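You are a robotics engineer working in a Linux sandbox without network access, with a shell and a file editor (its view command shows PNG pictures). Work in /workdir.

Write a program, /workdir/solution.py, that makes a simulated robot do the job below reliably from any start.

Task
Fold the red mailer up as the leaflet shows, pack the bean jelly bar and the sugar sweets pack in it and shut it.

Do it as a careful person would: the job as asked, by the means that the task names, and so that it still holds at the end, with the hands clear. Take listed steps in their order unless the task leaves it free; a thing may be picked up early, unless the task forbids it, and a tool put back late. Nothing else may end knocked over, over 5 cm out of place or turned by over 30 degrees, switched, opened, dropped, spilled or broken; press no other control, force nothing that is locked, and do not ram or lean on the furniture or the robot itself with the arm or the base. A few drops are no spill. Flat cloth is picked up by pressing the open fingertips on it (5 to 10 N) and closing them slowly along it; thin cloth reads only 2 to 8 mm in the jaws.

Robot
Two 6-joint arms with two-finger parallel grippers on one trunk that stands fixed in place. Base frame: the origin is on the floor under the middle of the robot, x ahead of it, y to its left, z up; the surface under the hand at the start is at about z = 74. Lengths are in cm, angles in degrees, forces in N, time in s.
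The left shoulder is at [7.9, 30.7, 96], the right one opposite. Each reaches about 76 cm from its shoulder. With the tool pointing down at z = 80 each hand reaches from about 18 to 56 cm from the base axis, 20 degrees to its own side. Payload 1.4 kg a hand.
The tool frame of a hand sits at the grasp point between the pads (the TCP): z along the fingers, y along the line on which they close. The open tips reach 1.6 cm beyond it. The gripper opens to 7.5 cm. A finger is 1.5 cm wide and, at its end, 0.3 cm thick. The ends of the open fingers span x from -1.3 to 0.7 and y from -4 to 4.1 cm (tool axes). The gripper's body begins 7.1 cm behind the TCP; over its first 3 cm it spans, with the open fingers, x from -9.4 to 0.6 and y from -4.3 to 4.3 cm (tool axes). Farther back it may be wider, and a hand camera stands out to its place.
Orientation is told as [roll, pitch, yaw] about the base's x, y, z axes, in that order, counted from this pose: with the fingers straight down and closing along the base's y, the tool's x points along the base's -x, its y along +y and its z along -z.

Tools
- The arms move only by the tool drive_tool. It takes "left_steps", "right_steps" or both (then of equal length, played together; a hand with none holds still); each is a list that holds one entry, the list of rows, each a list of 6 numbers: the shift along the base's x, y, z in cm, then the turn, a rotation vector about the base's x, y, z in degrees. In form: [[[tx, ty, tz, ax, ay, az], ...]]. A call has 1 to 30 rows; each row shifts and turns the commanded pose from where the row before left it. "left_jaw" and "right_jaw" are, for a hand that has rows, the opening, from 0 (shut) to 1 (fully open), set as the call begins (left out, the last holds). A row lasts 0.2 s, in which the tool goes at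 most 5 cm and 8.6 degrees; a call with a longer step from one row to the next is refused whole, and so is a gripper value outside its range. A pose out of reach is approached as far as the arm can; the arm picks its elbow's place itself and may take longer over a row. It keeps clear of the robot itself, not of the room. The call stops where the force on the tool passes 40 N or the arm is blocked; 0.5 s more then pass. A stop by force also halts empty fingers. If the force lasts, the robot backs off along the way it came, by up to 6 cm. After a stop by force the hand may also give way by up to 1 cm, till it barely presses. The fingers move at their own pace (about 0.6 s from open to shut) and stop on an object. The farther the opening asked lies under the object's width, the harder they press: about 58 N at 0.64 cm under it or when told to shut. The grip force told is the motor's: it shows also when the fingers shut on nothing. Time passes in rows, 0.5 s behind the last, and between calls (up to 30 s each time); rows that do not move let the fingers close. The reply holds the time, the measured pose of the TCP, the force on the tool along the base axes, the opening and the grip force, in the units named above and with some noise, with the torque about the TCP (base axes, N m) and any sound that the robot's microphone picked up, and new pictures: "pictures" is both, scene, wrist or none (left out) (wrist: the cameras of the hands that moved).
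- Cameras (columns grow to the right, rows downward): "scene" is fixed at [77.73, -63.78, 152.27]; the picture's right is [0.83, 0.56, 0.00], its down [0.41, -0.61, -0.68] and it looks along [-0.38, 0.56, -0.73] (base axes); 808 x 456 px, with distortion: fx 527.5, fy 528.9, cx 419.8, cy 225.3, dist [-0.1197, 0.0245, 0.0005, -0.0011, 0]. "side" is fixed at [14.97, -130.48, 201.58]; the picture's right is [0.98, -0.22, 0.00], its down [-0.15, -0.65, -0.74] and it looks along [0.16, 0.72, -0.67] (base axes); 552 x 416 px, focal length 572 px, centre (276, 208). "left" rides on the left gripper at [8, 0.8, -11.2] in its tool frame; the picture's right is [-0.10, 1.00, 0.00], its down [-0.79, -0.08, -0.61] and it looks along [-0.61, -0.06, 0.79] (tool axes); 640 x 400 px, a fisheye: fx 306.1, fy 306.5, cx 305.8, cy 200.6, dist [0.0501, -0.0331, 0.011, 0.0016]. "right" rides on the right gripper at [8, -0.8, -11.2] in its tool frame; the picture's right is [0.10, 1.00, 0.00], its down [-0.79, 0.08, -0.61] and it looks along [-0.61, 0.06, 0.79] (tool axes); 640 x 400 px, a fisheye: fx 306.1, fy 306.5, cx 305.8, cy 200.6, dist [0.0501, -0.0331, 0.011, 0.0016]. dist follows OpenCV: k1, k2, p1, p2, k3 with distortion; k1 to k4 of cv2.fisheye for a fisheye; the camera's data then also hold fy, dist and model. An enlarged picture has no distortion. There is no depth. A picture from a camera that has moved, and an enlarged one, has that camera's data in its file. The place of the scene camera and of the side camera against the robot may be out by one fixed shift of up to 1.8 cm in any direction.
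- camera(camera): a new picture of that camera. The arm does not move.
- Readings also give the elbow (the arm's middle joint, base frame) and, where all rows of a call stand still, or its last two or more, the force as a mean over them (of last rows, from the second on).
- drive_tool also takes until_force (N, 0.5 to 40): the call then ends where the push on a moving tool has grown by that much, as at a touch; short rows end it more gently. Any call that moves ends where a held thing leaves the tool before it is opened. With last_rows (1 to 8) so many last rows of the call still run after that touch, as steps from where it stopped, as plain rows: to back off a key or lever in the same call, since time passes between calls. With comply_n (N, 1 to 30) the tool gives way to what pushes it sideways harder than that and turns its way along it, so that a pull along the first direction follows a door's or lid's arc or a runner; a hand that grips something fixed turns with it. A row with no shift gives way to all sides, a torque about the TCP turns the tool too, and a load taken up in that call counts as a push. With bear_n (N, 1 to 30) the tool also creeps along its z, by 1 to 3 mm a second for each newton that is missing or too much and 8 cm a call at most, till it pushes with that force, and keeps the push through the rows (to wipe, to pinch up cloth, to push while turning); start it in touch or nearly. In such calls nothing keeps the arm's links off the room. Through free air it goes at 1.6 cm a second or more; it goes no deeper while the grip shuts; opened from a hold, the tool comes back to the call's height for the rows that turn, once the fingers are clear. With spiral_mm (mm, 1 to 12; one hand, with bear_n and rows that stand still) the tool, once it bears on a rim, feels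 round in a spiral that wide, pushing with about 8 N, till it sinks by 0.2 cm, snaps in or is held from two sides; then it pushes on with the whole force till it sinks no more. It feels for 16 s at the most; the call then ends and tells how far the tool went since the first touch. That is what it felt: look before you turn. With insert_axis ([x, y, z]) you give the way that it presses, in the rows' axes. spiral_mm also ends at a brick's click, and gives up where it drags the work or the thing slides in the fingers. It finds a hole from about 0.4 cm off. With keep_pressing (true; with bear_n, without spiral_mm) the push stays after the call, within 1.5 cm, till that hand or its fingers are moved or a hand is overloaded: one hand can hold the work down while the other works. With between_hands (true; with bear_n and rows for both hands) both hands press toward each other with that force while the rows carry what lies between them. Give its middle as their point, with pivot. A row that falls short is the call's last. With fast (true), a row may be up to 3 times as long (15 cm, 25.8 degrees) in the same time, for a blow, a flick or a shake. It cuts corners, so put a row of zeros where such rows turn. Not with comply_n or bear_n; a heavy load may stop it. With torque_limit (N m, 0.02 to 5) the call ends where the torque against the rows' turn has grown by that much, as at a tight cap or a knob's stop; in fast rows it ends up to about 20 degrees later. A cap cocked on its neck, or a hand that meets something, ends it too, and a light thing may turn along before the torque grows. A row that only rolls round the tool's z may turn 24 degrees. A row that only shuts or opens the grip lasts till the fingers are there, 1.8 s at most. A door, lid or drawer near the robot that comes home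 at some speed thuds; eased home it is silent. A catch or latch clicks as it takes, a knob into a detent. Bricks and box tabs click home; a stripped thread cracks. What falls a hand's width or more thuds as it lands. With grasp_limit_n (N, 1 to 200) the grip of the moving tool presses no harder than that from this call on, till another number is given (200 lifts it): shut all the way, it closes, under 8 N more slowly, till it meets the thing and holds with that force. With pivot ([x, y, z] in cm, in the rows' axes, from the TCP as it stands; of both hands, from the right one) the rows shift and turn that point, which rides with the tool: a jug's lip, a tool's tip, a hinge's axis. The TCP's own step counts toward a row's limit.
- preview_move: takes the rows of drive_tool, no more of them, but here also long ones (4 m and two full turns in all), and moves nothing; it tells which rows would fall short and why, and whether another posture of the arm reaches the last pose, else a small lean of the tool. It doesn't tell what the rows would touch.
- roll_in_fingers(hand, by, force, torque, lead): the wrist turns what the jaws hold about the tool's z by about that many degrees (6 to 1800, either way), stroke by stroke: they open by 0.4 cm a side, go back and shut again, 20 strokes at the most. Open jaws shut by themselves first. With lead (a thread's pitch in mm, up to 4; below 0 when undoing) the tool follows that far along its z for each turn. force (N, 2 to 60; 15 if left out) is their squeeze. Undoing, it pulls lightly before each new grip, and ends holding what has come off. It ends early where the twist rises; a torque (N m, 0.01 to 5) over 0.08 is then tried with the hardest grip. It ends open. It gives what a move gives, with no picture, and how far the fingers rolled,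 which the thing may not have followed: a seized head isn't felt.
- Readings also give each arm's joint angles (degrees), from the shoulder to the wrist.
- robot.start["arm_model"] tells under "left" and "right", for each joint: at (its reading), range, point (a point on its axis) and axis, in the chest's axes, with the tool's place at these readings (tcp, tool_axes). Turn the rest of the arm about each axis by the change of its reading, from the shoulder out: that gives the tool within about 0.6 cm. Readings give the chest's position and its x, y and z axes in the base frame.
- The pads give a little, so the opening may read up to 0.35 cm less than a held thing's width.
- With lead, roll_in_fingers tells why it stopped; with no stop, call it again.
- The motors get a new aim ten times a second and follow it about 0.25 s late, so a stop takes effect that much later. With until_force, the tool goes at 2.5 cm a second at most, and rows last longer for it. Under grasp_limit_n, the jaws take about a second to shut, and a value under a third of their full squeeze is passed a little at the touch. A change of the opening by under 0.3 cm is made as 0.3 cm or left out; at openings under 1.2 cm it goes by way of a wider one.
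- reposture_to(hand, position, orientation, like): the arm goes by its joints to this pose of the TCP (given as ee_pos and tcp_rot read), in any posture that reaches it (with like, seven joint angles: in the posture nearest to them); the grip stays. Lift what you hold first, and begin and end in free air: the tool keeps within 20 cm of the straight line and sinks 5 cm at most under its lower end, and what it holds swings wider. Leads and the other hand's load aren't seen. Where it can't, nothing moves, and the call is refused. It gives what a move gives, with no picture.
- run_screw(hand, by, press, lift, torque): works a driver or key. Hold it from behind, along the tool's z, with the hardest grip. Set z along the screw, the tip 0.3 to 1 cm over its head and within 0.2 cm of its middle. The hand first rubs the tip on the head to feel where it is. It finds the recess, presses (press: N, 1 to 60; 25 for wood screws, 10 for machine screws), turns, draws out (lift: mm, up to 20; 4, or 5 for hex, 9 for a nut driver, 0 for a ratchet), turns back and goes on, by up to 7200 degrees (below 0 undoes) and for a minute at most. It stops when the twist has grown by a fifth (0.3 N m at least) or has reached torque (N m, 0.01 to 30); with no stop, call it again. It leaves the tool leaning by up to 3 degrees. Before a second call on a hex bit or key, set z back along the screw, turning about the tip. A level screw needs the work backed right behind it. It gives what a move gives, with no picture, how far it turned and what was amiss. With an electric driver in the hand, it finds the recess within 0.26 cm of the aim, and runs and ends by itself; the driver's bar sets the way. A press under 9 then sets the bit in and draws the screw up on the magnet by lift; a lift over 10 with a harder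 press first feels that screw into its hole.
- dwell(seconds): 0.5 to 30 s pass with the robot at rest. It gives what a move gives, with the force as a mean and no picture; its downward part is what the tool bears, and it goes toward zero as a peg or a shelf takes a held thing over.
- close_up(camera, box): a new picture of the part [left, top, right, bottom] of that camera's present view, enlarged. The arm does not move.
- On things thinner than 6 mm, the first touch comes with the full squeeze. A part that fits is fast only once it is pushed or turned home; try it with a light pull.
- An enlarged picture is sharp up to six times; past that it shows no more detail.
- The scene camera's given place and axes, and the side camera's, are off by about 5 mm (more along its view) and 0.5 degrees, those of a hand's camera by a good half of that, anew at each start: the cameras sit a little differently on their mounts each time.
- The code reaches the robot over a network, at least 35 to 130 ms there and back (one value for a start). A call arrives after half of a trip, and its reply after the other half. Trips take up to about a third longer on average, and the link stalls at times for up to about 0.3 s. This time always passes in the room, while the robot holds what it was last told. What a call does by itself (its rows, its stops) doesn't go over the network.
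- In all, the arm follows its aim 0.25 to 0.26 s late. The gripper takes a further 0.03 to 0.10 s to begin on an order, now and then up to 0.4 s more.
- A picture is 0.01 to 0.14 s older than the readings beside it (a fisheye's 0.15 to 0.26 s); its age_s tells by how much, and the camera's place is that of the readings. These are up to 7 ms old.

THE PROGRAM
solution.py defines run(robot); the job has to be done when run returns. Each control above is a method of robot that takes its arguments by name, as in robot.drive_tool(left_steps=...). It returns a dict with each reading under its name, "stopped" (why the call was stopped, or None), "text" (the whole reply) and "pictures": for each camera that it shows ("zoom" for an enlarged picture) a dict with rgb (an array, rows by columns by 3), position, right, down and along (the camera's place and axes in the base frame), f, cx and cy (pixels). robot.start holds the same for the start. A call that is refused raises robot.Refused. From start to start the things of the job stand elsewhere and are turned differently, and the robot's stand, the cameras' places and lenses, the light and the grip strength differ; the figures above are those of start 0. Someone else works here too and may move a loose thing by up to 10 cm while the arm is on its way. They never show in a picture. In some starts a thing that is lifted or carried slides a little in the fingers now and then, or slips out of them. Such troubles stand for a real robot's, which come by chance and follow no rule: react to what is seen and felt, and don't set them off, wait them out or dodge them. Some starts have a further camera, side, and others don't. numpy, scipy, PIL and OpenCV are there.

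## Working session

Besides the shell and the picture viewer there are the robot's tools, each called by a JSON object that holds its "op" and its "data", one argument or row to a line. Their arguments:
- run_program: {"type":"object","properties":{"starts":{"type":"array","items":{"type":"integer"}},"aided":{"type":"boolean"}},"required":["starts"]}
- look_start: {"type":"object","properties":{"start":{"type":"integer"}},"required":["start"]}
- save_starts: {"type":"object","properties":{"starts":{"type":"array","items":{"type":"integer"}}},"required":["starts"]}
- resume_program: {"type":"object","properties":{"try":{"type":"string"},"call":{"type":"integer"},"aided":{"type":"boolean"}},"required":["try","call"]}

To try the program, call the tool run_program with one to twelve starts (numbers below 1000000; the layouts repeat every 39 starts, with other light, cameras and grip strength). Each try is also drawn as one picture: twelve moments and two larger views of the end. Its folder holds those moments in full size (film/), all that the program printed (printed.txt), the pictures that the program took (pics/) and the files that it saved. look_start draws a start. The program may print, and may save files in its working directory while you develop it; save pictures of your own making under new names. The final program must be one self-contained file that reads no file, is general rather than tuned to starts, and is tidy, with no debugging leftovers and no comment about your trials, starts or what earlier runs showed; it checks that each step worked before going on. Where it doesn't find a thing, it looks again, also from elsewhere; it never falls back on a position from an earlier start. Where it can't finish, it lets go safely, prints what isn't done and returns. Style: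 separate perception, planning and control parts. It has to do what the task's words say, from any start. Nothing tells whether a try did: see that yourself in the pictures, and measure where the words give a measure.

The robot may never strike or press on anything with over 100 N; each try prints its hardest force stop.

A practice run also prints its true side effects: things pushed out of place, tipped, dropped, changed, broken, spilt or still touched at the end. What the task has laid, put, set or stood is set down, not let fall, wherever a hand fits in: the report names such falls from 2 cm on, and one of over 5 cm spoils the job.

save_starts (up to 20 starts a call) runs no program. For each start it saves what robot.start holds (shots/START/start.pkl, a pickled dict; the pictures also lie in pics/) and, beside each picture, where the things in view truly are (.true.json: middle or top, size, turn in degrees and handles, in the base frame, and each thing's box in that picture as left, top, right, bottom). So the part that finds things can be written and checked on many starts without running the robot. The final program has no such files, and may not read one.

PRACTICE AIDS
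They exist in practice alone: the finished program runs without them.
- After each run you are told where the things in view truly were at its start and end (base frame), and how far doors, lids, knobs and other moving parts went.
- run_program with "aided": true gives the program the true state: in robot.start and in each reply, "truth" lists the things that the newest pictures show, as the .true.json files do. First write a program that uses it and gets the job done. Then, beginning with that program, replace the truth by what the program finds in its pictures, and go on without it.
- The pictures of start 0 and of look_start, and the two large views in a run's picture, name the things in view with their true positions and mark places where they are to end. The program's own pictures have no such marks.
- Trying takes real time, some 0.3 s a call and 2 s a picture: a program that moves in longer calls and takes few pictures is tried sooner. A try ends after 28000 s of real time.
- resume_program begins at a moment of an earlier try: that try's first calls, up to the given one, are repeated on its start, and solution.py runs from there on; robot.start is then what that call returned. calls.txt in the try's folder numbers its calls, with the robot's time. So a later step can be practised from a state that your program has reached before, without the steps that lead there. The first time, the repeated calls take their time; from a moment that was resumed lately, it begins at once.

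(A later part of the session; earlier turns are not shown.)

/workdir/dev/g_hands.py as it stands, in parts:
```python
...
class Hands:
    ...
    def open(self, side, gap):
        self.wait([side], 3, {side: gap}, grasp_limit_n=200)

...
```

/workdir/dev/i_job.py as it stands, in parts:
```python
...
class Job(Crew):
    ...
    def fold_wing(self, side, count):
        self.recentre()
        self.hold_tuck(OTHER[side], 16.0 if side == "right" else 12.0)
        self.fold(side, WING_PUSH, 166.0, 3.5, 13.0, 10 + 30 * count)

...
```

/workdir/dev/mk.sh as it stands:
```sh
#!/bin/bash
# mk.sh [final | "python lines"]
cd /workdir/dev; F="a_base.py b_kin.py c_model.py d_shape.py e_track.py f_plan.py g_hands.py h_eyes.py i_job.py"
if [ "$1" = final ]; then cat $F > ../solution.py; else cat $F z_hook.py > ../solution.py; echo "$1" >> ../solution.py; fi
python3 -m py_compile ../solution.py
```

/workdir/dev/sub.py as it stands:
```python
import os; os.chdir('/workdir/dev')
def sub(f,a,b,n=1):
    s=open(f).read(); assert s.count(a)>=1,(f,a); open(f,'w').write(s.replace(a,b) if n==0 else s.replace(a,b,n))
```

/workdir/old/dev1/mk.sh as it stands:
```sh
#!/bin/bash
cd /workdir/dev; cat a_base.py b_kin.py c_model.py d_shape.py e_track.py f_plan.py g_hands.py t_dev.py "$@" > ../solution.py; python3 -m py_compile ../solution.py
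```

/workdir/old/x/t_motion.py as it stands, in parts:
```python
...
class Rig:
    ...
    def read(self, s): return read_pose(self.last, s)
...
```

{"op": "resume_program", "data": {
  "try": "077_start5",
  "call": 801,
  "aided": true
}}

```text
start 5: the program ran to its end; ended at 1498 s after 282 calls; force stops 0; side effects: none; picture: runs/079_start5/film.png
truly, at the start (base frame, cm): red mailer middle [48.2, -7.3, 74.1], turned 73.0 degrees; bean jelly bar middle [62.0, 37.3, 74.9], turned 104.0 degrees; red mailer inside top [47.8, -7.2, 74.3], turned 73.0 degrees; sugar sweets pack middle [58.8, -39.5, 74.9], turned -85.0 degrees; red mailer left inner wall middle [41.9, -27.3, 74.1], turned to 0.0 degrees (shut 90.0, open 0.0); red mailer left wall top middle [43.0, -24.0, 74.1], turned to 0.0 degrees (shut 90.0, open 0.0); red mailer left outer wall middle [44.0, -20.7, 74.1], turned to 0.0 degrees (shut 90.0, open 0.0); red mailer left back ear middle [34.9, -17.3, 74.1], turned to 0.0 degrees (shut 90.0, open 0.0); red mailer left front ear middle [53.4, -23.1, 74.1], turned to -0.0 degrees (shut 90.0, open 0.0)
truly, at the end (base frame, cm): red mailer middle [42.8, -0.1, 74.1], turned -60.0 degrees; sugar sweets pack middle [39.7, -1.0, 75.2], turned 116.0 degrees; red mailer left wall top middle [37.6, 9.0, 80.4], turned to 92.7 degrees (shut 90.0, open 0.0); red mailer left outer wall middle [37.4, 9.3, 77.3], turned to 89.6 degrees (shut 90.0, open 0.0); red mailer left inner wall middle [37.7, 8.7, 77.3], turned to 86.7 degrees (shut 90.0, open 0.0); red mailer left lid wing middle [38.1, 8.1, 77.9], turned to 97.5 degrees (shut 90.0, open 0.0); red mailer right wall top middle [48.1, -9.2, 80.4], turned to 91.8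 degrees (shut 90.0, open 0.0); red mailer right outer wall middle [48.2, -9.5, 77.3], turned to 89.6 degrees (shut 90.0, open 0.0); red mailer right lid wing middle [47.4, -8.0, 77.9], turned to 102.5 degrees (shut 90.0, open 0.0); red mailer right inner wall middle [47.9, -8.9, 77.3], turned to 87.5 degrees (shut 90.0, open 0.0); red mailer front wall middle [37.0, -3.4, 77.3], turned to 89.2 degrees (shut 90.0, open 0.0); red mailer tuck flap middle [37.3, -3.3, 77.2], turned to 88.6 degrees (shut 90.0, open 0.0); red mailer lid middle [42.8, 0.0, 80.2], turned to 91.0 degrees (shut 90.0, open 0.0); red mailer back wall middle [48.5, 3.2, 77.3], turned to 91.0 degrees (shut 90.0, open 0.0)
truly, parts that move: red mailer left inner wall turns from 90 (shut) to 0 (open) degrees: 0 at the start, 0 to 86.7 on the way, 86.7 at the end; red mailer left wall top turns from 90 (shut) to 0 (open) degrees: 0 at the start, 0 to 92.8 on the way, 92.7 at the end; red mailer left outer wall turns from 90 (shut) to 0 (open) degrees: 0 at the start, 0 to 89.6 on the way, 89.6 at the end; red mailer left back ear turns from 90 (shut) to 0 (open) degrees: 0 at the start, 0 to 89.6 on the way, 89.6 at the end; red mailer left front ear turns from 90 (shut) to 0 (open) degrees: -0 at the start, -0 to 89.6 on the way, 89.6 at the end; red mailer right lid wing turns from 90 (shut) to 0 (open) degrees: 1.3 at the start, 1.3 to 171.5 on the way, 102.5 at the end; red mailer right wall top turns from 90 (shut) to 0 (open) degrees: 92 at the start, 91.8 to 92 on the way, 91.8 at the end; red mailer left lid wing turns from 90 (shut) to 0 (open) degrees: 0.6 at the start, 0.6 to 163.1 on the way, 97.5 at the end
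The mailer is folded, packed and shut.
```

```bash
cd /workdir/runs/079_start5; cut -c1-200 log.txt | grep -v "fold:" | head -90; cat printed.txt | tail -5
```

```text
== [801] lay the bean jelly bar in #0
  [802] bean left 0.84 [44.1, 39.0, 1.5] true [44.0, 38.7, 74.9] 1.0 0 
  [805] bean left 0.87 [44.0, 39.0, 1.5] true [44.0, 38.7, 74.9] 1.0 0 
[814] 1211s lay_in:2101<logged:2393 [39.0, -0.6, -0.4] off [-0.1, -0.2, 0.1]  m0.71/0.20 0s 
[820] set_down:1793 g4.51 at[-0.2, 3.2, 1.4] [39.1, -0.4, -0.5] rimR=92 miss [0.2, 0.2, 0.2] F [1.7, 0.4, 1.9] plan [0.0, 0.0, -1.0]
  [823] bean left 0.64 [42.4, -1.1, -90.0] true [42.1, -0.8, 75.2] -91.0 0 
  [824] bean scene 0.65 [42.5, -1.1, -90.0] true [42.1, -0.8, 75.2] -91.0 0 
  [825] bean side 0.49 [35.7, -1.1, -98.5] true [42.1, -0.8, 75.2] -91.0 0 
== [826] lay the sugar sweets pack in #0
  [827] suga right 0.84 [43.2, -38.6, 0.0] true [42.9, -38.4, 74.9] 0.0 0 
  [830] suga right 0.89 [43.2, -38.8, 0.0] true [42.9, -38.4, 74.9] 0.0 0 
[839] 1246s lay_in:2101<logged:2393 [39.0, -0.6, -0.3] off [-0.1, -0.2, 0.2]  m0.80/0.12 0s 
[845] set_down:1793 g5.15 at[-0.0, -2.4, 0.9] [39.0, -0.4, 0.0]  miss [0.0, -0.0, -0.2] F [4.6, -2.6, 3.1] plan [0.0, 0.0, -1.0]
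  [848] suga right 0.55 [35.5, -7.5, -178.5] true [36.7, -0.5, 75.2] 89.0 0 
  [849] suga scene 0.51 [32.9, 6.3, 87.0] true [36.7, -0.5, 75.2] 89.0 0 
  [850] suga side 0.45 [31.8, 1.2, -90.0] true [36.7, -0.5, 75.2] 89.0 0 
== [852] bend the right wing #0
[856] 1268s come_to:1639<grip_card:1692 [38.9, -0.6, 0.5] off [0.1, -0.2, -0.1]  m0.71/0.12 0s 
== [907] bend the left wing #0
[916] 1333s come_to:1639<grip_card:1692 [38.8, -0.5, 0.6] off [0.0, -0.3, 0.2] wingR=105 m0.70/0.18 0s 
== [965] bend the tuck flap #0
[968] bend_tuck:2140 g0.22 at[-1.1, 5.9, 19.8] [41.5, -0.8, 28.6] tuck=7 lid=11 back=91 miss [0.1, -1.1, -0.5] F [-1.0, 3.3, 3.2] plan [-0.3, 0.6, -2.4]
[970] bend_tuck:2142 g0.19 at[0.4, 3.9, 18.4] [41.9, -0.4, 29.3] tuck=54 lid=23 miss [-0.4, -0.1, 0.6] F [1.0, -0.3, 4.4] plan [0.0, 1.2, -4.0]
[972] bend_tuck:2143 g0.19 at[0.3, 4.8, 19.3] [41.6, -0.7, 28.7] tuck=26 lid=17 miss [-0.3, -0.3, -0.2] F [0.1, -2.1, 1.4] plan [0.0, 0.0, 0.0]
[980] 1402s bend_tuck:2147<logged:2393 [41.6, -0.9, 28.9] off [0.1, -0.2, 0.1] lid=12(T9) tuck=21(T26) wingL=97 m0.79/0.09 1s 
== [980] bring the lid down #0
[984] 1407s come_to:1639<lower_lid:2164 [41.5, -0.8, 28.9] off [-0.0, -0.1, 0.1] lid=12(T9) tuck=21(T26) m0.64/0.11 1s 
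[989] lower_lid:2168 g0.0 at[1.4, 2.2, 20.0] [41.6, -0.7, 28.7]  miss [-0.4, -0.5, 1.9] F [0.2, 2.1, -0.3] plan [0.0, 1.9, -7.3]
[991] lower_lid:2168 g0.0 at[1.8, -0.4, 18.0] [41.5, -0.8, 28.6] lid=33 miss [-0.8, -1.0, 2.4] F [0.3, 5.0, 2.1] plan [0.0, 4.4, -11.3]
[993] lower_lid:2168 g0.0 at[1.8, -1.8, 17.4] [41.2, -1.0, 27.8] lid=37 miss [-0.8, -3.9, -0.7] F [0.4, 4.5, 2.6] plan [-0.0, 7.5, -9.1]
[995] lower_lid:2168 g0.0 at[1.7, -3.7, 15.4] [41.2, -1.0, 27.8] lid=50 miss [-0.7, -4.4, -2.5] F [0.3, -0.1, 5.5] plan [0.0, 7.9, -5.8]
[997] lower_lid:2168 g0.0 at[1.5, -5.1, 10.1] [42.1, -0.2, 28.4] lid=76 miss [-0.5, -4.4, -2.0] F [0.9, -2.2, 3.3] plan [0.0, 7.0, -3.0]
[999] lower_lid:2170 g0.0 at[2.2, -5.3, 23.8] [42.1, -0.2, 28.4] lid=41 miss [-0.1, -0.0, 0.0] F [-1.6, -1.3, -4.0] plan [0.0, 0.0, 0.0]
[1004] 1426s lower_lid:2174<logged:2393 [42.3, -0.0, 28.4] off [0.2, 0.2, -0.0] lid=44(T41) tuck=22(T26) wingR=92(T102) m0.79/0.11 1s 
== [1004] crease the tuck flap #0
[1008] 1430s come_to:1639<back_up:2182 [42.0, -0.4, 28.2] off [-0.1, -0.2, -0.2] wingR=92(T102) m0.75/0.06 0s 
[1013] back_up:2184 g0.0 at[-3.3, 8.0, 0.1] [42.2, -0.2, 28.4]  miss [0.3, -0.5, -0.1] F [-0.1, 0.7, 18.2] plan [0.0, 0.0, -16.0]
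[1017] 1441s come_to:1639<crease_tuck:2198 [42.1, -0.4, 28.4] off [-0.1, -0.2, -0.1] wingR=92(T102) m0.78/0.09 1s 
[1022] crease_tuck:2200 g0.0 at[-1.8, -7.2, 18.6] [42.2, -0.2, 28.4]  miss [-0.2, -0.0, -0.0] F [0.7, -5.4, -2.2] plan [0.0, 0.0, 0.0]
[1024] crease_tuck:2201 g0.0 at[-1.4, -6.8, 16.3] [42.8, -0.1, 29.5] tuck=46 miss [-0.6, -0.6, 0.1] F [0.1, -5.1, 5.2] plan [0.0, 6.4, -4.5]
[1026] crease_tuck:2201 g0.0 at[-1.4, -6.9, 15.5] [42.8, -0.1, 29.5] tuck=52 lid=42 miss [-0.6, -0.0, -0.2] F [0.0, -5.0, 5.4] plan [-0.7, 4.6, -3.0]
[1028] crease_tuck:2201 g0.0 at[-1.5, -6.9, 14.1] [42.8, -0.1, 29.5] tuck=65 miss [-0.5, 0.5, 0.1] F [1.7, -9.3, 1.3] plan [-1.4, 3.9, -2.7]
[1030] crease_tuck:2201 g0.0 at[-1.6, -5.8, 12.6] [42.8, -0.1, 29.5] tuck=85 miss [-0.4, 0.4, 0.3] F [2.2, -7.9, 1.0] plan [-1.9, 4.0, -2.2]
[1032] crease_tuck:2201 g0.0 at[-1.7, -4.7, 11.8] [42.8, -0.1, 29.5] tuck=101 lid=40 miss [-0.3, -0.1, 0.2] F [3.4, -7.3, 0.0] plan [-2.4, 4.0, -1.4]
[1034] crease_tuck:2201 g0.0 at[-1.8, -4.3, 11.9] [42.8, -0.1, 29.5] tuck=104 lid=39 miss [-0.2, -0.4, 0.0] F [2.5, -4.3, 1.1] plan [-2.6, 3.9, -1.0]
[1036] crease_tuck:2204 g0.0 at[-1.8, -9.6, 17.2] [42.8, -0.1, 29.5] tuck=54 miss [-0.2, -0.4, -0.1] F [-0.2, 3.3, 0.4] plan [0.0, 0.0, 0.0]
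[1039] 1457s crease_tuck:2206<logged:2393 [42.7, 0.1, 29.7] off [-0.1, 0.2, 0.2] lid=41 tuck=53 wingR=92(T102) m0.79/0.09 1s 
== [1039] tuck the lid in #0
[1043] 1462s come_to:1639<tuck_in:2217 [42.8, -0.0, 29.6] off [-0.0, 0.0, 0.1] wingR=92(T102) m0.82/0.07 0s 
[1048] tuck_in:2219 g4.64 at[-1.9, -5.9, 15.5] [42.8, -0.1, 29.5] tuck=56 lid=43 miss [-0.1, -0.1, -0.1] F [-0.7, 3.3, 0.9] plan [-0.0, 0.2, -0.4]
[1050] tuck_in:2219 g4.67 at[-1.8, -6.0, 12.8] [42.9, -0.0, 29.6] tuck=79 lid=49 miss [-0.2, -0.4, -0.1] F [0.5, -1.2, 2.6] plan [-0.1, 2.7, -2.2]
[1052] tuck_in:2219 g4.67 at[-1.8, -5.7, 10.9] [42.9, -0.0, 29.6] tuck=97 lid=54 miss [-0.2, -0.4, -0.1] F [-0.3, -4.4, 2.3] plan [-0.4, 4.3, -2.5]
[1054] tuck_in:2219 g4.67 at[-1.7, -5.2, 9.6] [42.9, -0.0, 29.6] tuck=110 lid=59 miss [-0.3, -0.2, -0.0] F [0.4, -4.7, 4.4] plan [-0.7, 4.8, -2.5]
[1056] tuck_in:2219 g4.67 at[-1.8, -5.2, 9.6] [42.9, -0.0, 29.6]  miss [-0.2, -0.2, 0.1] F [0.5, -4.6, 2.8] plan [-1.0, 4.4, -2.2]
[1058] tuck_in:2219 g4.67 at[-1.9, -5.3, 8.5] [42.9, -0.0, 29.6] tuck=113 lid=65 miss [-0.1, -0.3, -0.2] F [0.2, -0.5, 1.4] plan [-1.3, 4.2, -1.6]
[1060] tuck_in:2219 g4.67 at[-2.0, -5.5, 7.3] [42.9, -0.0, 29.6] lid=70 miss [0.0, -0.5, -0.3] F [-1.3, -0.2, 0.7] plan [-1.4, 3.9, -1.2]
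[1062] tuck_in:2228 g4.64 at[-1.8, -2.3, 8.7] [42.9, -0.0, 29.6] tuck=100 lid=75 miss [-0.2, 0.1, 0.6] F [-0.8, -1.6, 5.3] plan [-0.0, 1.5, -7.0]
[1064] tuck_in:2228 g4.67 at[-1.8, -2.5, 7.7] [42.9, -0.0, 29.6] tuck=97 lid=81 miss [-0.2, 0.1, 0.7] F [-0.0, -1.5, 1.4] plan [-0.2, 0.2, -5.3]
[1066] tuck_in:2228 g4.67 at[-1.7, -4.4, 6.2] [42.9, -0.1, 29.7] tuck=89 lid=91 miss [-0.3, 1.8, 1.5] F [0.2, -1.3, 2.4] plan [-0.3, -2.1, -4.6]
[1068] tuck_in:2228 g4.64 at[-1.7, -4.3, 6.1] [42.9, -0.1, 29.7]  miss [-0.3, 1.7, 0.5] F [0.5, -5.1, 3.6] plan [-0.3, -1.2, -4.2]
[1070] tuck_in:2228 g4.64 at[-1.8, -4.3, 6.1] [42.9, -0.1, 29.7]  miss [-0.2, 1.6, 0.4] F [-0.7, -2.8, 9.2] plan [-0.4, -0.0, -7.0]
[1072] tuck_in:2230 g4.64 at[-1.6, -6.4, 6.7] [42.9, -0.1, 29.7]  miss [-0.2, -0.3, -0.6] F [1.2, -7.7, -0.4] plan [0.0, 0.0, 0.0]
[1074] tuck_in:2230 g4.64 at[-0.9, -6.5, 14.2] [42.9, -0.1, 29.7]  miss [-0.2, -0.1, -0.1] F [-0.4, -0.5, -2.2] plan [0.0, 0.0, 0.0]
[1083] 1498s tuck_in:2233<logged:2393 [42.9, -0.2, 30.0] off [0.1, -0.1, 0.1] lid=89 tuck=89 wingR=90(T102) wingL=90(T98) m0.81/0.03 1s 
END 1083 calls 1497.6 s; real 515 cpu 23
The mailer is folded, packed and shut.
```

View /workdir/runs/079_start5/film.png

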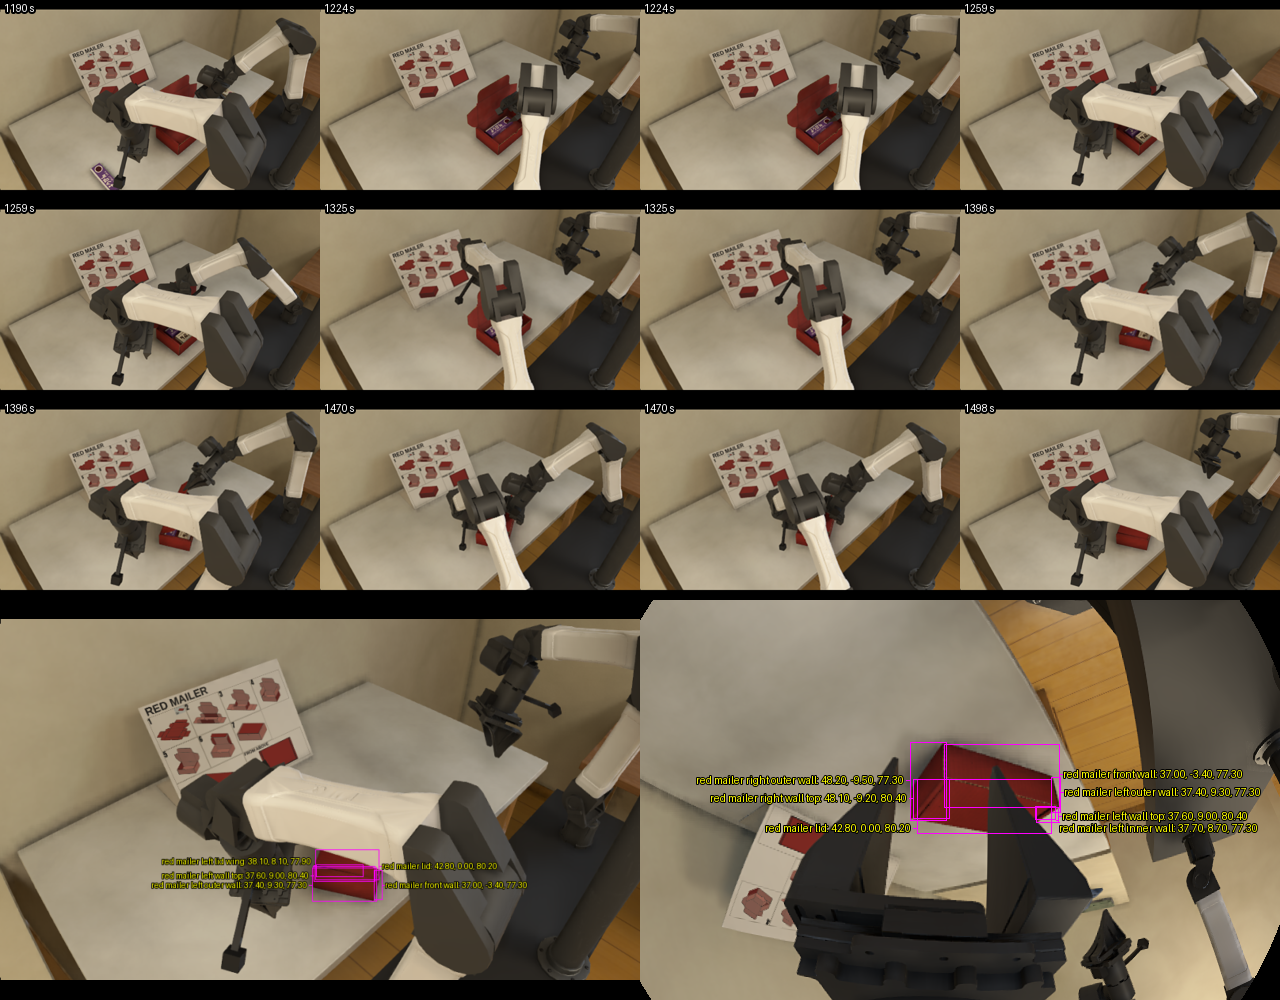

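```bash
cd /workdir/dev; cat > /tmp/e.py <<'EOF'
exec(open('/workdir/dev/sub.py').read())
sub('i_job.py', '''166.0, 3.5, 13.0, 10 + 30 * count)''', '''165.0, 3.5, 13.0, 30 * count)''')
EOF
python3 /tmp/e.py; ./mk.sh "OPT['peek']=('raise_floor','roll_side'); OPT['cams']=('scene',)"; df -h /workdir | tail -1
```

```text
/dev/vda        252G  4.1G   78G   5% /
```

{"op": "run_program", "data": {
  "starts": [0,13,35,20,9,27],
  "aided": true
}}

```text
start 0: the program ran to its end; ended at 1530 s after 924 calls; force stops 0; side effects: none; picture: runs/080_start0/film.png
truly, at the start (base frame, cm): red mailer middle [33.7, -12.4, 74.1], turned -80.0 degrees; bean jelly bar middle [48.9, 19.3, 74.9], turned 72.0 degrees; red mailer inside top [34.1, -12.3, 74.3], turned -80.0 degrees; sugar sweets pack middle [55.3, -33.0, 74.9], turned 94.0 degrees; red mailer right inner wall middle [37.3, -33.0, 74.1], turned to 0.0 degrees (shut 90.0, open 0.0); red mailer right front ear middle [26.5, -27.4, 74.1], turned to -0.0 degrees (shut 90.0, open 0.0); red mailer right wall top middle [36.7, -29.6, 74.1], turned to 0.0 degrees (shut 90.0, open 0.0); red mailer right outer wall middle [36.1, -26.2, 74.1], turned to 0.0 degrees (shut 90.0, open 0.0); red mailer left inner wall middle [30.0, 8.2, 74.1], turned to 0.0 degrees (shut 90.0, open 0.0); red mailer left wall top middle [30.6, 4.8, 74.1], turned to 0.0 degrees (shut 90.0, open 0.0); red mailer right back ear middle [45.5, -24.0, 74.1], turned to 0.0 degrees (shut 90.0, open 0.0); red mailer left outer wall middle [31.2, 1.4, 74.1], turned to 0.0 degrees (shut 90.0, open 0.0); red mailer left back ear middle [40.9, 2.5, 74.1], turned to 0.0 degrees (shut 90.0, open 0.0); red mailer front wall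 middle [24.0, -14.1, 74.1], turned to 0.0 degrees (shut 90.0, open 0.0)
truly, at the end (base frame, cm): red mailer middle [41.4, -0.8, 74.1], turned -59.0 degrees; bean jelly bar middle [44.4, 0.5, 75.2], turned -60.0 degrees; red mailer inside top [41.8, -0.6, 74.3], turned -59.0 degrees; sugar sweets pack middle [39.2, -2.3, 75.2], turned -61.0 degrees; red mailer left wall top middle [35.9, 8.4, 80.6], turned to 69.4 degrees (shut 90.0, open 0.0); red mailer right front ear middle [43.4, -11.9, 77.5], turned to 89.6 degrees (shut 90.0, open 0.0); red mailer left outer wall middle [35.8, 8.6, 77.3], turned to 87.8 degrees (shut 90.0, open 0.0); red mailer right wall top middle [46.8, -9.8, 80.5], turned to 74.3 degrees (shut 90.0, open 0.0); red mailer left inner wall middle [36.8, 6.8, 78.0], turned to 83.1 degrees (shut 90.0, open 0.0); red mailer left front ear middle [32.6, 6.2, 77.5], turned to 89.2 degrees (shut 90.0, open 0.0); red mailer left lid wing middle [37.0, 6.5, 78.2], turned to 119.3 degrees (shut 90.0, open 0.0); red mailer right outer wall middle [47.0, -10.1, 77.3], turned to 89.8 degrees (shut 90.0, open 0.0); red mailer right lid wing middle [46.3, -9.1, 77.9], turned to 92.3 degrees (shut 90.0, open 0.0); red mailer right inner wall middle [46.6, -9.5, 77.5], turned to 104.8 degrees (shut 90.0, open 0.0); red mailer front wall middle [35.5, -4.4, 77.3], turned to 84.3 degrees (shut 90.0, open 0.0); red mailer tuck flap middle [35.9, -4.1, 77.2], turned to 88.5 degrees (shut 90.0, open 0.0)
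truly, parts that move: red mailer right inner wall turns from 90 (shut) to 0 (open) degrees: 0 at the start, 0 to 112.4 on the way, 104.8 at the end; red mailer right front ear turns from 90 (shut) to 0 (open) degrees: -0 at the start, -9.1 to 152.8 on the way, 89.6 at the end; red mailer right wall top turns from 90 (shut) to 0 (open) degrees: 0 at the start, -0.1 to 92.6 on the way, 74.3 at the end; red mailer right outer wall turns from 90 (shut) to 0 (open) degrees: 0 at the start, -0.2 to 90.4 on the way, 89.8 at the end; red mailer left inner wall turns from 90 (shut) to 0 (open) degrees: 0 at the start, 0 to 110.8 on the way, 83.1 at the end; red mailer left wall top turns from 90 (shut) to 0 (open) degrees: 0 at the start, 0 to 96.8 on the way, 69.4 at the end; red mailer right back ear turns from 90 (shut) to 0 (open) degrees: 0 at the start, -5 to 146.5 on the way, 89.6 at the end; red mailer left outer wall turns from 90 (shut) to 0 (open) degrees: 0 at the start, -0.2 to 90.4 on the way, 87.8 at the end
Stopped (tuck the lid in). Not done: shut the lid.

start 13: the program ran to its end; ended at 1109 s after 626 calls; force stops 0; side effects: none; picture: runs/080_start13/film.png
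truly, at the start (base frame, cm): red mailer middle [35.5, 11.1, 74.1], turned 156.0 degrees; bean jelly bar middle [38.8, 47.3, 74.9], turned 43.0 degrees; red mailer inside top [35.3, 10.8, 74.3], turned 156.0 degrees; sugar sweets pack middle [47.3, -32.5, 74.9], turned 57.0 degrees; red mailer tuck flap middle [23.9, -15.2, 74.1], turned to -0.0 degrees (shut 90.0, open 0.0); red mailer left lid wing middle [38.7, -11.7, 74.1], turned to 0.0 degrees (shut 90.0, open 0.0); red mailer lid middle [27.7, -6.7, 74.1], turned to 0.0 degrees (shut 90.0, open 0.0); red mailer right front ear middle [27.0, 25.4, 74.1], turned to -0.0 degrees (shut 90.0, open 0.0)
truly, at the end (base frame, cm): red mailer middle [39.3, 0.7, 74.1], turned -89.0 degrees; bean jelly bar middle [38.8, 47.3, 74.9], turned 43.0 degrees; red mailer inside top [39.7, 0.7, 74.3], turned -89.0 degrees; sugar sweets pack middle [44.1, -38.5, 74.9], turned 1.0 degrees; red mailer right wall top middle [39.4, -13.9, 79.6], turned to 34.6 degrees (shut 90.0, open 0.0); red mailer left inner wall middle [39.1, 21.6, 74.2], turned to 0.3 degrees (shut 90.0, open 0.0); red mailer left lid wing middle [47.3, 12.8, 87.0], turned to 1.3 degrees (shut 90.0, open 0.0); red mailer right inner wall middle [39.4, -10.9, 80.8], turned to 75.6 degrees (shut 90.0, open 0.0); red mailer left wall top middle [39.1, 18.2, 74.2], turned to 0.1 degrees (shut 90.0, open 0.0); red mailer left front ear middle [34.9, 11.8, 77.6], turned to 76.6 degrees (shut 90.0, open 0.0); red mailer right lid wing middle [47.7, -11.3, 87.0], turned to -1.5 degrees (shut 90.0, open 0.0); red mailer right front ear middle [35.2, -10.3, 77.6], turned to 80.6 degrees (shut 90.0, open 0.0); red mailer right outer wall middle [39.4, -12.0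, 76.7], turned to 53.2 degrees (shut 90.0, open 0.0); red mailer left outer wall middle [39.2, 14.7, 74.1], turned to -0.0 degrees (shut 90.0, open 0.0); red mailer left back ear middle [43.5, 12.0, 77.6], turned to 74.6 degrees (shut 90.0, open 0.0); red mailer right back ear middle [43.6, -10.2, 77.6], turned to 80.7 degrees (shut 90.0, open 0.0)
truly, parts that move: red mailer tuck flap turns from 90 (shut) to 0 (open) degrees: -0 at the start, -0 to 0.7 on the way, 0.6 at the end; red mailer left lid wing turns from 90 (shut) to 0 (open) degrees: 0 at the start, 0 to 1.7 on the way, 1.3 at the end; red mailer lid turns from 90 (shut) to 0 (open) degrees: 0 at the start, 0 to 19.5 on the way, 4 at the end; red mailer right front ear turns from 90 (shut) to 0 (open) degrees: -0 at the start, -9.7 to 149.9 on the way, 80.6 at the end; red mailer front wall turns from 90 (shut) to 0 (open) degrees: 0 at the start, -6 to 140.9 on the way, 80.8 at the end; red mailer right outer wall turns from 90 (shut) to 0 (open) degrees: 0 at the start, -3.6 to 93.4 on the way, 53.2 at the end; red mailer right wall top turns from 90 (shut) to 0 (open) degrees: 0 at the start, -1.4 to 60.8 on the way, 34.6 at the end; red mailer right inner wall turns from 90 (shut) to 0 (open) degrees: 0 at the start, -1.2 to 130 on the way, 75.6 at the end
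Stopped (lock the right side). Not done: fold the side walls, pack the sweets, bend the wings and the tuck flap, shut the lid.

start 35: the program ran to its end; ended at 986 s after 523 calls; force stops 0; side effects: none; picture: runs/080_start35/film.png
truly, at the start (base frame, cm): red mailer middle [35.9, -2.1, 74.1], turned -111.0 degrees; bean jelly bar middle [44.2, 27.8, 74.9], turned 115.0 degrees; red mailer inside top [36.2, -2.3, 74.3], turned -111.0 degrees; sugar sweets pack middle [55.1, -36.5, 74.9], turned -159.0 degrees; red mailer right back ear middle [40.2, -18.2, 74.1], turned to 0.0 degrees (shut 90.0, open 0.0); red mailer right outer wall middle [30.9, -15.2, 74.1], turned to 0.0 degrees (shut 90.0, open 0.0); red mailer right wall top middle [29.7, -18.5, 74.1], turned to 0.0 degrees (shut 90.0, open 0.0); red mailer right inner wall middle [28.5, -21.7, 74.1], turned to 0.0 degrees (shut 90.0, open 0.0); red mailer left front ear middle [31.6, 13.9, 74.1], turned to -0.0 degrees (shut 90.0, open 0.0); red mailer left outer wall middle [40.8, 11.0, 74.1], turned to 0.0 degrees (shut 90.0, open 0.0); red mailer right front ear middle [22.1, -11.3, 74.1], turned to -0.0 degrees (shut 90.0, open 0.0); red mailer front wall middle [26.7, 1.3, 74.1], turned to 0.0 degrees (shut 90.0, open 0.0); red mailer right lid wing middle [50.0, -20.3, 74.1], turned to 0.0 degrees (shut 90.0, open 0.0); red mailer left wall top middle [42.0, 14.2, 74.1], turned to 0.0 degrees (shut 90.0, open 0.0); red mailer back wall middle [45.0, -5.6, 74.1], turned to -0.0 degrees (shut 90.0, open 0.0); red mailer left inner wall middle [43.2, 17.4, 74.1], turned to 0.0 degrees (shut 90.0, open 0.0)
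truly, at the end (base frame, cm): red mailer middle [38.4, -0.1, 74.1], turned -87.0 degrees; bean jelly bar middle [44.0, 38.6, 74.9], turned -180.0 degrees; red mailer inside top [38.8, -0.1, 74.3], turned -87.0 degrees; sugar sweets pack middle [55.1, -36.5, 74.9], turned -159.0 degrees; red mailer right wall top middle [39.1, -14.8, 79.4], turned to 47.5 degrees (shut 90.0, open 0.0); red mailer left inner wall middle [37.3, 20.8, 74.2], turned to 0.3 degrees (shut 90.0, open 0.0); red mailer left lid wing middle [45.8, 12.3, 87.0], turned to 1.3 degrees (shut 90.0, open 0.0); red mailer right inner wall middle [39.0, -11.8, 80.6], turned to 65.4 degrees (shut 90.0, open 0.0); red mailer left wall top middle [37.5, 17.3, 74.2], turned to 0.0 degrees (shut 90.0, open 0.0); red mailer left front ear middle [33.2, 11.5, 77.6], turned to 61.4 degrees (shut 90.0, open 0.0); red mailer right lid wing middle [47.1, -11.8, 87.0], turned to 0.9 degrees (shut 90.0, open 0.0); red mailer right front ear middle [34.7, -11.3, 77.6], turned to 80.2 degrees (shut 90.0, open 0.0); red mailer right outer wall middle [39.0, -12.9, 76.6], turned to 51.5 degrees (shut 90.0, open 0.0); red mailer left outer wall middle [37.7, 13.9, 74.2], turned to 0.1 degrees (shut 90.0, open 0.0); red mailer left back ear middle [42.1, 11.4, 77.6], turned to 73.9 degrees (shut 90.0, open 0.0); red mailer right back ear middle [43.2, -10.9, 77.6], turned to 79.8 degrees (shut 90.0, open 0.0)
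truly, parts that move: red mailer right back ear turns from 90 (shut) to 0 (open) degrees: 0 at the start, -4.9 to 145.1 on the way, 79.8 at the end; red mailer right outer wall turns from 90 (shut) to 0 (open) degrees: 0 at the start, -0.1 to 90.8 on the way, 51.5 at the end; red mailer right wall top turns from 90 (shut) to 0 (open) degrees: 0 at the start, 0 to 84.3 on the way, 47.5 at the end; red mailer right inner wall turns from 90 (shut) to 0 (open) degrees: 0 at the start, 0 to 111.4 on the way, 65.4 at the end; red mailer left front ear turns from 90 (shut) to 0 (open) degrees: -0 at the start, -10.8 to 148.4 on the way, 61.4 at the end; red mailer left outer wall turns from 90 (shut) to 0 (open) degrees: 0 at the start, -0.2 to 0.6 on the way, 0.1 at the end; red mailer right front ear turns from 90 (shut) to 0 (open) degrees: -0 at the start, -10.8 to 150.8 on the way, 80.2 at the end; red mailer front wall turns from 90 (shut) to 0 (open) degrees: 0 at the start, 0 to 141.4 on the way, 79.9 at the end
Stopped (lock the right side). Not done: fold the side walls, pack the sweets, bend the wings and the tuck flap, shut the lid.

start 20: the program ran to its end; ended at 1311 s after 763 calls; force stops 0; side effects: none; picture: runs/080_start20/film.png
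truly, at the start (base frame, cm): red mailer middle [37.8, -4.8, 74.1], turned -115.0 degrees; bean jelly bar middle [56.3, 29.6, 74.9], turned -80.0 degrees; red mailer inside top [38.1, -4.9, 74.3], turned -115.0 degrees; sugar sweets pack middle [61.9, -43.7, 74.9], turned -116.0 degrees; red mailer left front ear middle [34.6, 11.5, 74.1], turned to -0.0 degrees (shut 90.0, open 0.0); red mailer front wall middle [28.9, -0.7, 74.1], turned to 0.0 degrees (shut 90.0, open 0.0); red mailer left outer wall middle [43.6, 7.9, 74.1], turned to 0.0 degrees (shut 90.0, open 0.0); red mailer left wall top middle [45.1, 11.1, 74.1], turned to 0.0 degrees (shut 90.0, open 0.0); red mailer left inner wall middle [46.5, 14.2, 74.1], turned to 0.0 degrees (shut 90.0, open 0.0); red mailer left back ear middle [52.2, 3.4, 74.1], turned to 0.0 degrees (shut 90.0, open 0.0); red mailer back wall middle [46.7, -8.9, 74.1], turned to -0.0 degrees (shut 90.0, open 0.0); red mailer right front ear middle [23.4, -13.0, 74.1], turned to -0.0 degrees (shut 90.0, open 0.0); red mailer right outer wall middle [31.9, -17.5, 74.1], turned to 0.0 degrees (shut 90.0, open 0.0); red mailer right inner wall middle [29.1, -23.8, 74.1], turned to 0.0 degrees (shut 90.0, open 0.0); red mailer right wall top middle [30.5, -20.7, 74.1], turned to 0.0 degrees (shut 90.0, open 0.0); red mailer left lid wing middle [60.6, -2.0, 74.1], turned to 0.0 degrees (shut 90.0, open 0.0)
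truly, at the end (base frame, cm): red mailer middle [38.8, -2.2, 74.1], turned -54.0 degrees; sugar sweets pack middle [36.6, -20.2, 74.9], turned -91.0 degrees; red mailer left wall top middle [32.5, 6.2, 80.5], turned to 85.6 degrees (shut 90.0, open 0.0); red mailer right wall top middle [45.0, -10.7, 80.5], turned to 81.9 degrees (shut 90.0, open 0.0); red mailer left outer wall middle [32.3, 6.5, 77.3], turned to 89.6 degrees (shut 90.0, open 0.0); red mailer front wall middle [33.4, -6.2, 77.3], turned to 89.2 degrees (shut 90.0, open 0.0); red mailer right outer wall middle [45.2, -11.0, 77.3], turned to 89.6 degrees (shut 90.0, open 0.0); red mailer tuck flap middle [33.6, -6.0, 77.2], turned to 88.4 degrees (shut 90.0, open 0.0); red mailer right inner wall middle [44.8, -10.4, 77.4], turned to 97.4 degrees (shut 90.0, open 0.0); red mailer left inner wall middle [32.8, 5.9, 77.4], turned to 93.8 degrees (shut 90.0, open 0.0); red mailer left lid wing middle [33.0, 5.6, 77.9], turned to 89.1 degrees (shut 90.0, open 0.0); red mailer lid middle [38.8, -2.2, 80.2], turned to 91.1 degrees (shut 90.0, open 0.0); red mailer back wall middle [44.1, 1.7, 77.3], turned to 90.9 degrees (shut 90.0, open 0.0)
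truly, parts that move: red mailer left front ear turns from 90 (shut) to 0 (open) degrees: -0 at the start, -10.2 to 146.4 on the way, 89.6 at the end; red mailer front wall turns from 90 (shut) to 0 (open) degrees: 0 at the start, 0 to 141.1 on the way, 89.2 at the end; red mailer left outer wall turns from 90 (shut) to 0 (open) degrees: 0 at the start, -0.2 to 90.4 on the way, 89.6 at the end; red mailer left wall top turns from 90 (shut) to 0 (open) degrees: 0 at the start, -0.1 to 98.2 on the way, 85.6 at the end; red mailer left inner wall turns from 90 (shut) to 0 (open) degrees: 0 at the start, 0 to 111.1 on the way, 93.8 at the end; red mailer left back ear turns from 90 (shut) to 0 (open) degrees: 0 at the start, 0 to 140.6 on the way, 89.6 at the end; red mailer back wall turns from 90 (shut) to 0 (open) degrees: -0 at the start, -0 to 138.6 on the way, 90.9 at the end; red mailer right front ear turns from 90 (shut) to 0 (open) degrees: -0 at the start, -10.2 to 152.9 on the way, 89.6 at the end
The mailer is folded, packed and shut.

start 9: the program ran to its end; ended at 1284 s after 734 calls; force stops 0; side effects: none; picture: runs/080_start9/film.png
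truly, at the start (base frame, cm): red mailer middle [38.7, -14.6, 74.1], turned -65.0 degrees; bean jelly bar middle [49.0, 28.7, 74.9], turned -178.0 degrees; red mailer inside top [39.0, -14.5, 74.3], turned -65.0 degrees; sugar sweets pack middle [38.6, -44.0, 74.9], turned -160.0 degrees; red mailer right front ear middle [35.5, -30.9, 74.1], turned to -0.0 degrees (shut 90.0, open 0.0); red mailer front wall middle [29.8, -18.7, 74.1], turned to 0.0 degrees (shut 90.0, open 0.0); red mailer right outer wall middle [44.5, -27.4, 74.1], turned to 0.0 degrees (shut 90.0, open 0.0); red mailer right wall top middle [45.9, -30.6, 74.1], turned to 0.0 degrees (shut 90.0, open 0.0); red mailer right inner wall middle [47.4, -33.7, 74.1], turned to 0.0 degrees (shut 90.0, open 0.0); red mailer right back ear middle [53.1, -22.9, 74.1], turned to 0.0 degrees (shut 90.0, open 0.0); red mailer back wall middle [47.6, -10.6, 74.1], turned to -0.0 degrees (shut 90.0, open 0.0); red mailer left front ear middle [24.3, -6.4, 74.1], turned to -0.0 degrees (shut 90.0, open 0.0); red mailer left outer wall middle [32.9, -1.9, 74.1], turned to 0.0 degrees (shut 90.0, open 0.0); red mailer left wall top middle [31.4, 1.3, 74.1], turned to 0.0 degrees (shut 90.0, open 0.0); red mailer left back ear middle [41.9, 1.6, 74.1], turned to 0.0 degrees (shut 90.0, open 0.0); red mailer right lid wing middle [61.5, -17.5, 74.1], turned to 0.0 degrees (shut 90.0, open 0.0)
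truly, at the end (base frame, cm): red mailer middle [41.0, -1.4, 74.1], turned -58.0 degrees; bean jelly bar middle [44.0, 0.5, 75.2], turned 121.0 degrees; red mailer inside top [41.4, -1.2, 74.3], turned -58.0 degrees; sugar sweets pack middle [38.4, -2.4, 75.2], turned -61.0 degrees; red mailer left wall top middle [35.5, 7.5, 80.5], turned to 78.8 degrees (shut 90.0, open 0.0); red mailer right front ear middle [43.3, -12.4, 77.3], turned to 89.6 degrees (shut 90.0, open 0.0); red mailer left outer wall middle [35.3, 7.8, 77.3], turned to 89.7 degrees (shut 90.0, open 0.0); red mailer right wall top middle [46.6, -10.4, 80.5], turned to 86.2 degrees (shut 90.0, open 0.0); red mailer left inner wall middle [35.7, 7.2, 77.5], turned to 100.5 degrees (shut 90.0, open 0.0); red mailer left lid wing middle [35.8, 6.8, 77.9], turned to 89.1 degrees (shut 90.0, open 0.0); red mailer right lid wing middle [46.1, -9.7, 77.9], turned to 89.6 degrees (shut 90.0, open 0.0); red mailer right outer wall middle [46.7, -10.7, 77.3], turned to 89.6 degrees (shut 90.0, open 0.0); red mailer right inner wall middle [46.4, -10.1, 77.4], turned to 93.2 degrees (shut 90.0, open 0.0); red mailer front wall middle [35.3, -5.0, 77.3], turned to 87.8 degrees (shut 90.0, open 0.0); red mailer lid middle [41.0, -1.4, 80.2], turned to 90.9 degrees (shut 90.0, open 0.0); red mailer back wall middle [46.6, 2.0, 77.3], turned to 91.2 degrees (shut 90.0, open 0.0)
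truly, parts that move: red mailer right front ear turns from 90 (shut) to 0 (open) degrees: -0 at the start, -10.1 to 151.1 on the way, 89.6 at the end; red mailer front wall turns from 90 (shut) to 0 (open) degrees: 0 at the start, -0.2 to 141 on the way, 87.8 at the end; red mailer right outer wall turns from 90 (shut) to 0 (open) degrees: 0 at the start, -0.1 to 91.4 on the way, 89.6 at the end; red mailer right wall top turns from 90 (shut) to 0 (open) degrees: 0 at the start, 0 to 99.3 on the way, 86.2 at the end; red mailer right inner wall turns from 90 (shut) to 0 (open) degrees: 0 at the start, 0 to 109.9 on the way, 93.2 at the end; red mailer right back ear turns from 90 (shut) to 0 (open) degrees: 0 at the start, -4.8 to 146 on the way, 89.6 at the end; red mailer back wall turns from 90 (shut) to 0 (open) degrees: -0 at the start, -0 to 138.5 on the way, 91.2 at the end; red mailer left front ear turns from 90 (shut) to 0 (open) degrees: -0 at the start, -10.1 to 149.7 on the way, 89.6 at the end
The mailer is folded, packed and shut.

start 27: the program ran to its end; ended at 959 s after 533 calls; force stops 0; side effects: none; picture: runs/080_start27/film.png
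truly, at the start (base frame, cm): red mailer middle [46.8, -2.7, 74.1], turned -52.0 degrees; bean jelly bar middle [56.4, 26.1, 74.9], turned -165.0 degrees; red mailer inside top [47.1, -2.4, 74.3], turned -52.0 degrees; sugar sweets pack middle [54.6, -31.6, 74.9], turned 130.0 degrees; red mailer front wall middle [39.1, -8.7, 74.1], turned to 0.0 degrees (shut 90.0, open 0.0); red mailer left front ear middle [30.9, 2.0, 74.1], turned to -0.0 degrees (shut 90.0, open 0.0); red mailer right front ear middle [47.4, -19.2, 74.1], turned to -0.0 degrees (shut 90.0, open 0.0); red mailer left outer wall middle [38.2, 8.4, 74.1], turned to 0.0 degrees (shut 90.0, open 0.0); red mailer left wall top middle [36.1, 11.1, 74.1], turned to 0.0 degrees (shut 90.0, open 0.0); red mailer right outer wall middle [55.4, -13.7, 74.1], turned to 0.0 degrees (shut 90.0, open 0.0); red mailer left inner wall middle [33.9, 13.8, 74.1], turned to 0.0 degrees (shut 90.0, open 0.0); red mailer right wall top middle [57.5, -16.5, 74.1], turned to 0.0 degrees (shut 90.0, open 0.0); red mailer back wall middle [54.5, 3.4, 74.1], turned to -0.0 degrees (shut 90.0, open 0.0); red mailer right inner wall middle [59.6, -19.2, 74.1], turned to 0.0 degrees (shut 90.0, open 0.0); red mailer left back ear middle [46.1, 13.9, 74.1], turned to 0.0 degrees (shut 90.0, open 0.0); red mailer right back ear middle [62.7, -7.4, 74.1], turned to 0.0 degrees (shut 90.0, open 0.0)
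truly, at the end (base frame, cm): red mailer middle [38.9, -0.4, 74.1], turned -89.0 degrees; bean jelly bar middle [42.3, 38.6, 74.9], turned 180.0 degrees; red mailer inside top [39.3, -0.4, 74.3], turned -89.0 degrees; sugar sweets pack middle [43.4, -38.5, 74.9], turned -180.0 degrees; red mailer right wall top middle [39.1, -15.0, 79.5], turned to 47.1 degrees (shut 90.0, open 0.0); red mailer left inner wall middle [38.5, 20.5, 74.2], turned to 0.0 degrees (shut 90.0, open 0.0); red mailer right inner wall middle [39.1, -12.0, 80.6], turned to 66.4 degrees (shut 90.0, open 0.0); red mailer right lid wing middle [47.0, -12.3, 87.0], turned to -1.3 degrees (shut 90.0, open 0.0); red mailer left lid wing middle [46.4, 11.8, 87.0], turned to 1.3 degrees (shut 90.0, open 0.0); red mailer left wall top middle [38.5, 17.1, 74.2], turned to -0.1 degrees (shut 90.0, open 0.0); red mailer right front ear middle [35.0, -11.4, 77.5], turned to 82.1 degrees (shut 90.0, open 0.0); red mailer left front ear middle [34.4, 11.0, 77.5], turned to 70.2 degrees (shut 90.0, open 0.0); red mailer right outer wall middle [39.1, -13.2, 76.6], turned to 51.9 degrees (shut 90.0, open 0.0); red mailer left outer wall middle [38.6, 13.6, 74.2], turned to 0.0 degrees (shut 90.0, open 0.0); red mailer right back ear middle [43.3, -11.3, 77.6], turned to 80.4 degrees (shut 90.0, open 0.0); red mailer left back ear middle [42.9, 11.1, 77.6], turned to 72.8 degrees (shut 90.0, open 0.0)
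truly, parts that move: red mailer front wall turns from 90 (shut) to 0 (open) degrees: 0 at the start, 0 to 141.7 on the way, 84.8 at the end; red mailer left front ear turns from 90 (shut) to 0 (open) degrees: -0 at the start, -11.6 to 147.5 on the way, 70.2 at the end; red mailer right front ear turns from 90 (shut) to 0 (open) degrees: -0 at the start, -11.6 to 149.5 on the way, 82.1 at the end; red mailer left outer wall turns from 90 (shut) to 0 (open) degrees: 0 at the start, -0.2 to 0.6 on the way, 0 at the end; red mailer left wall top turns from 90 (shut) to 0 (open) degrees: 0 at the start, -0.4 to 0 on the way, -0.1 at the end; red mailer right outer wall turns from 90 (shut) to 0 (open) degrees: 0 at the start, -0.1 to 91.6 on the way, 51.9 at the end; red mailer left inner wall turns from 90 (shut) to 0 (open) degrees: 0 at the start, 0 to 0.1 on the way, 0 at the end; red mailer right wall top turns from 90 (shut) to 0 (open) degrees: 0 at the start, 0 to 85.9 on the way, 47.1 at the end
Stopped (lock the right side). Not done: fold the side walls, pack the sweets, bend the wings and the tuck flap, shut the lid.
```

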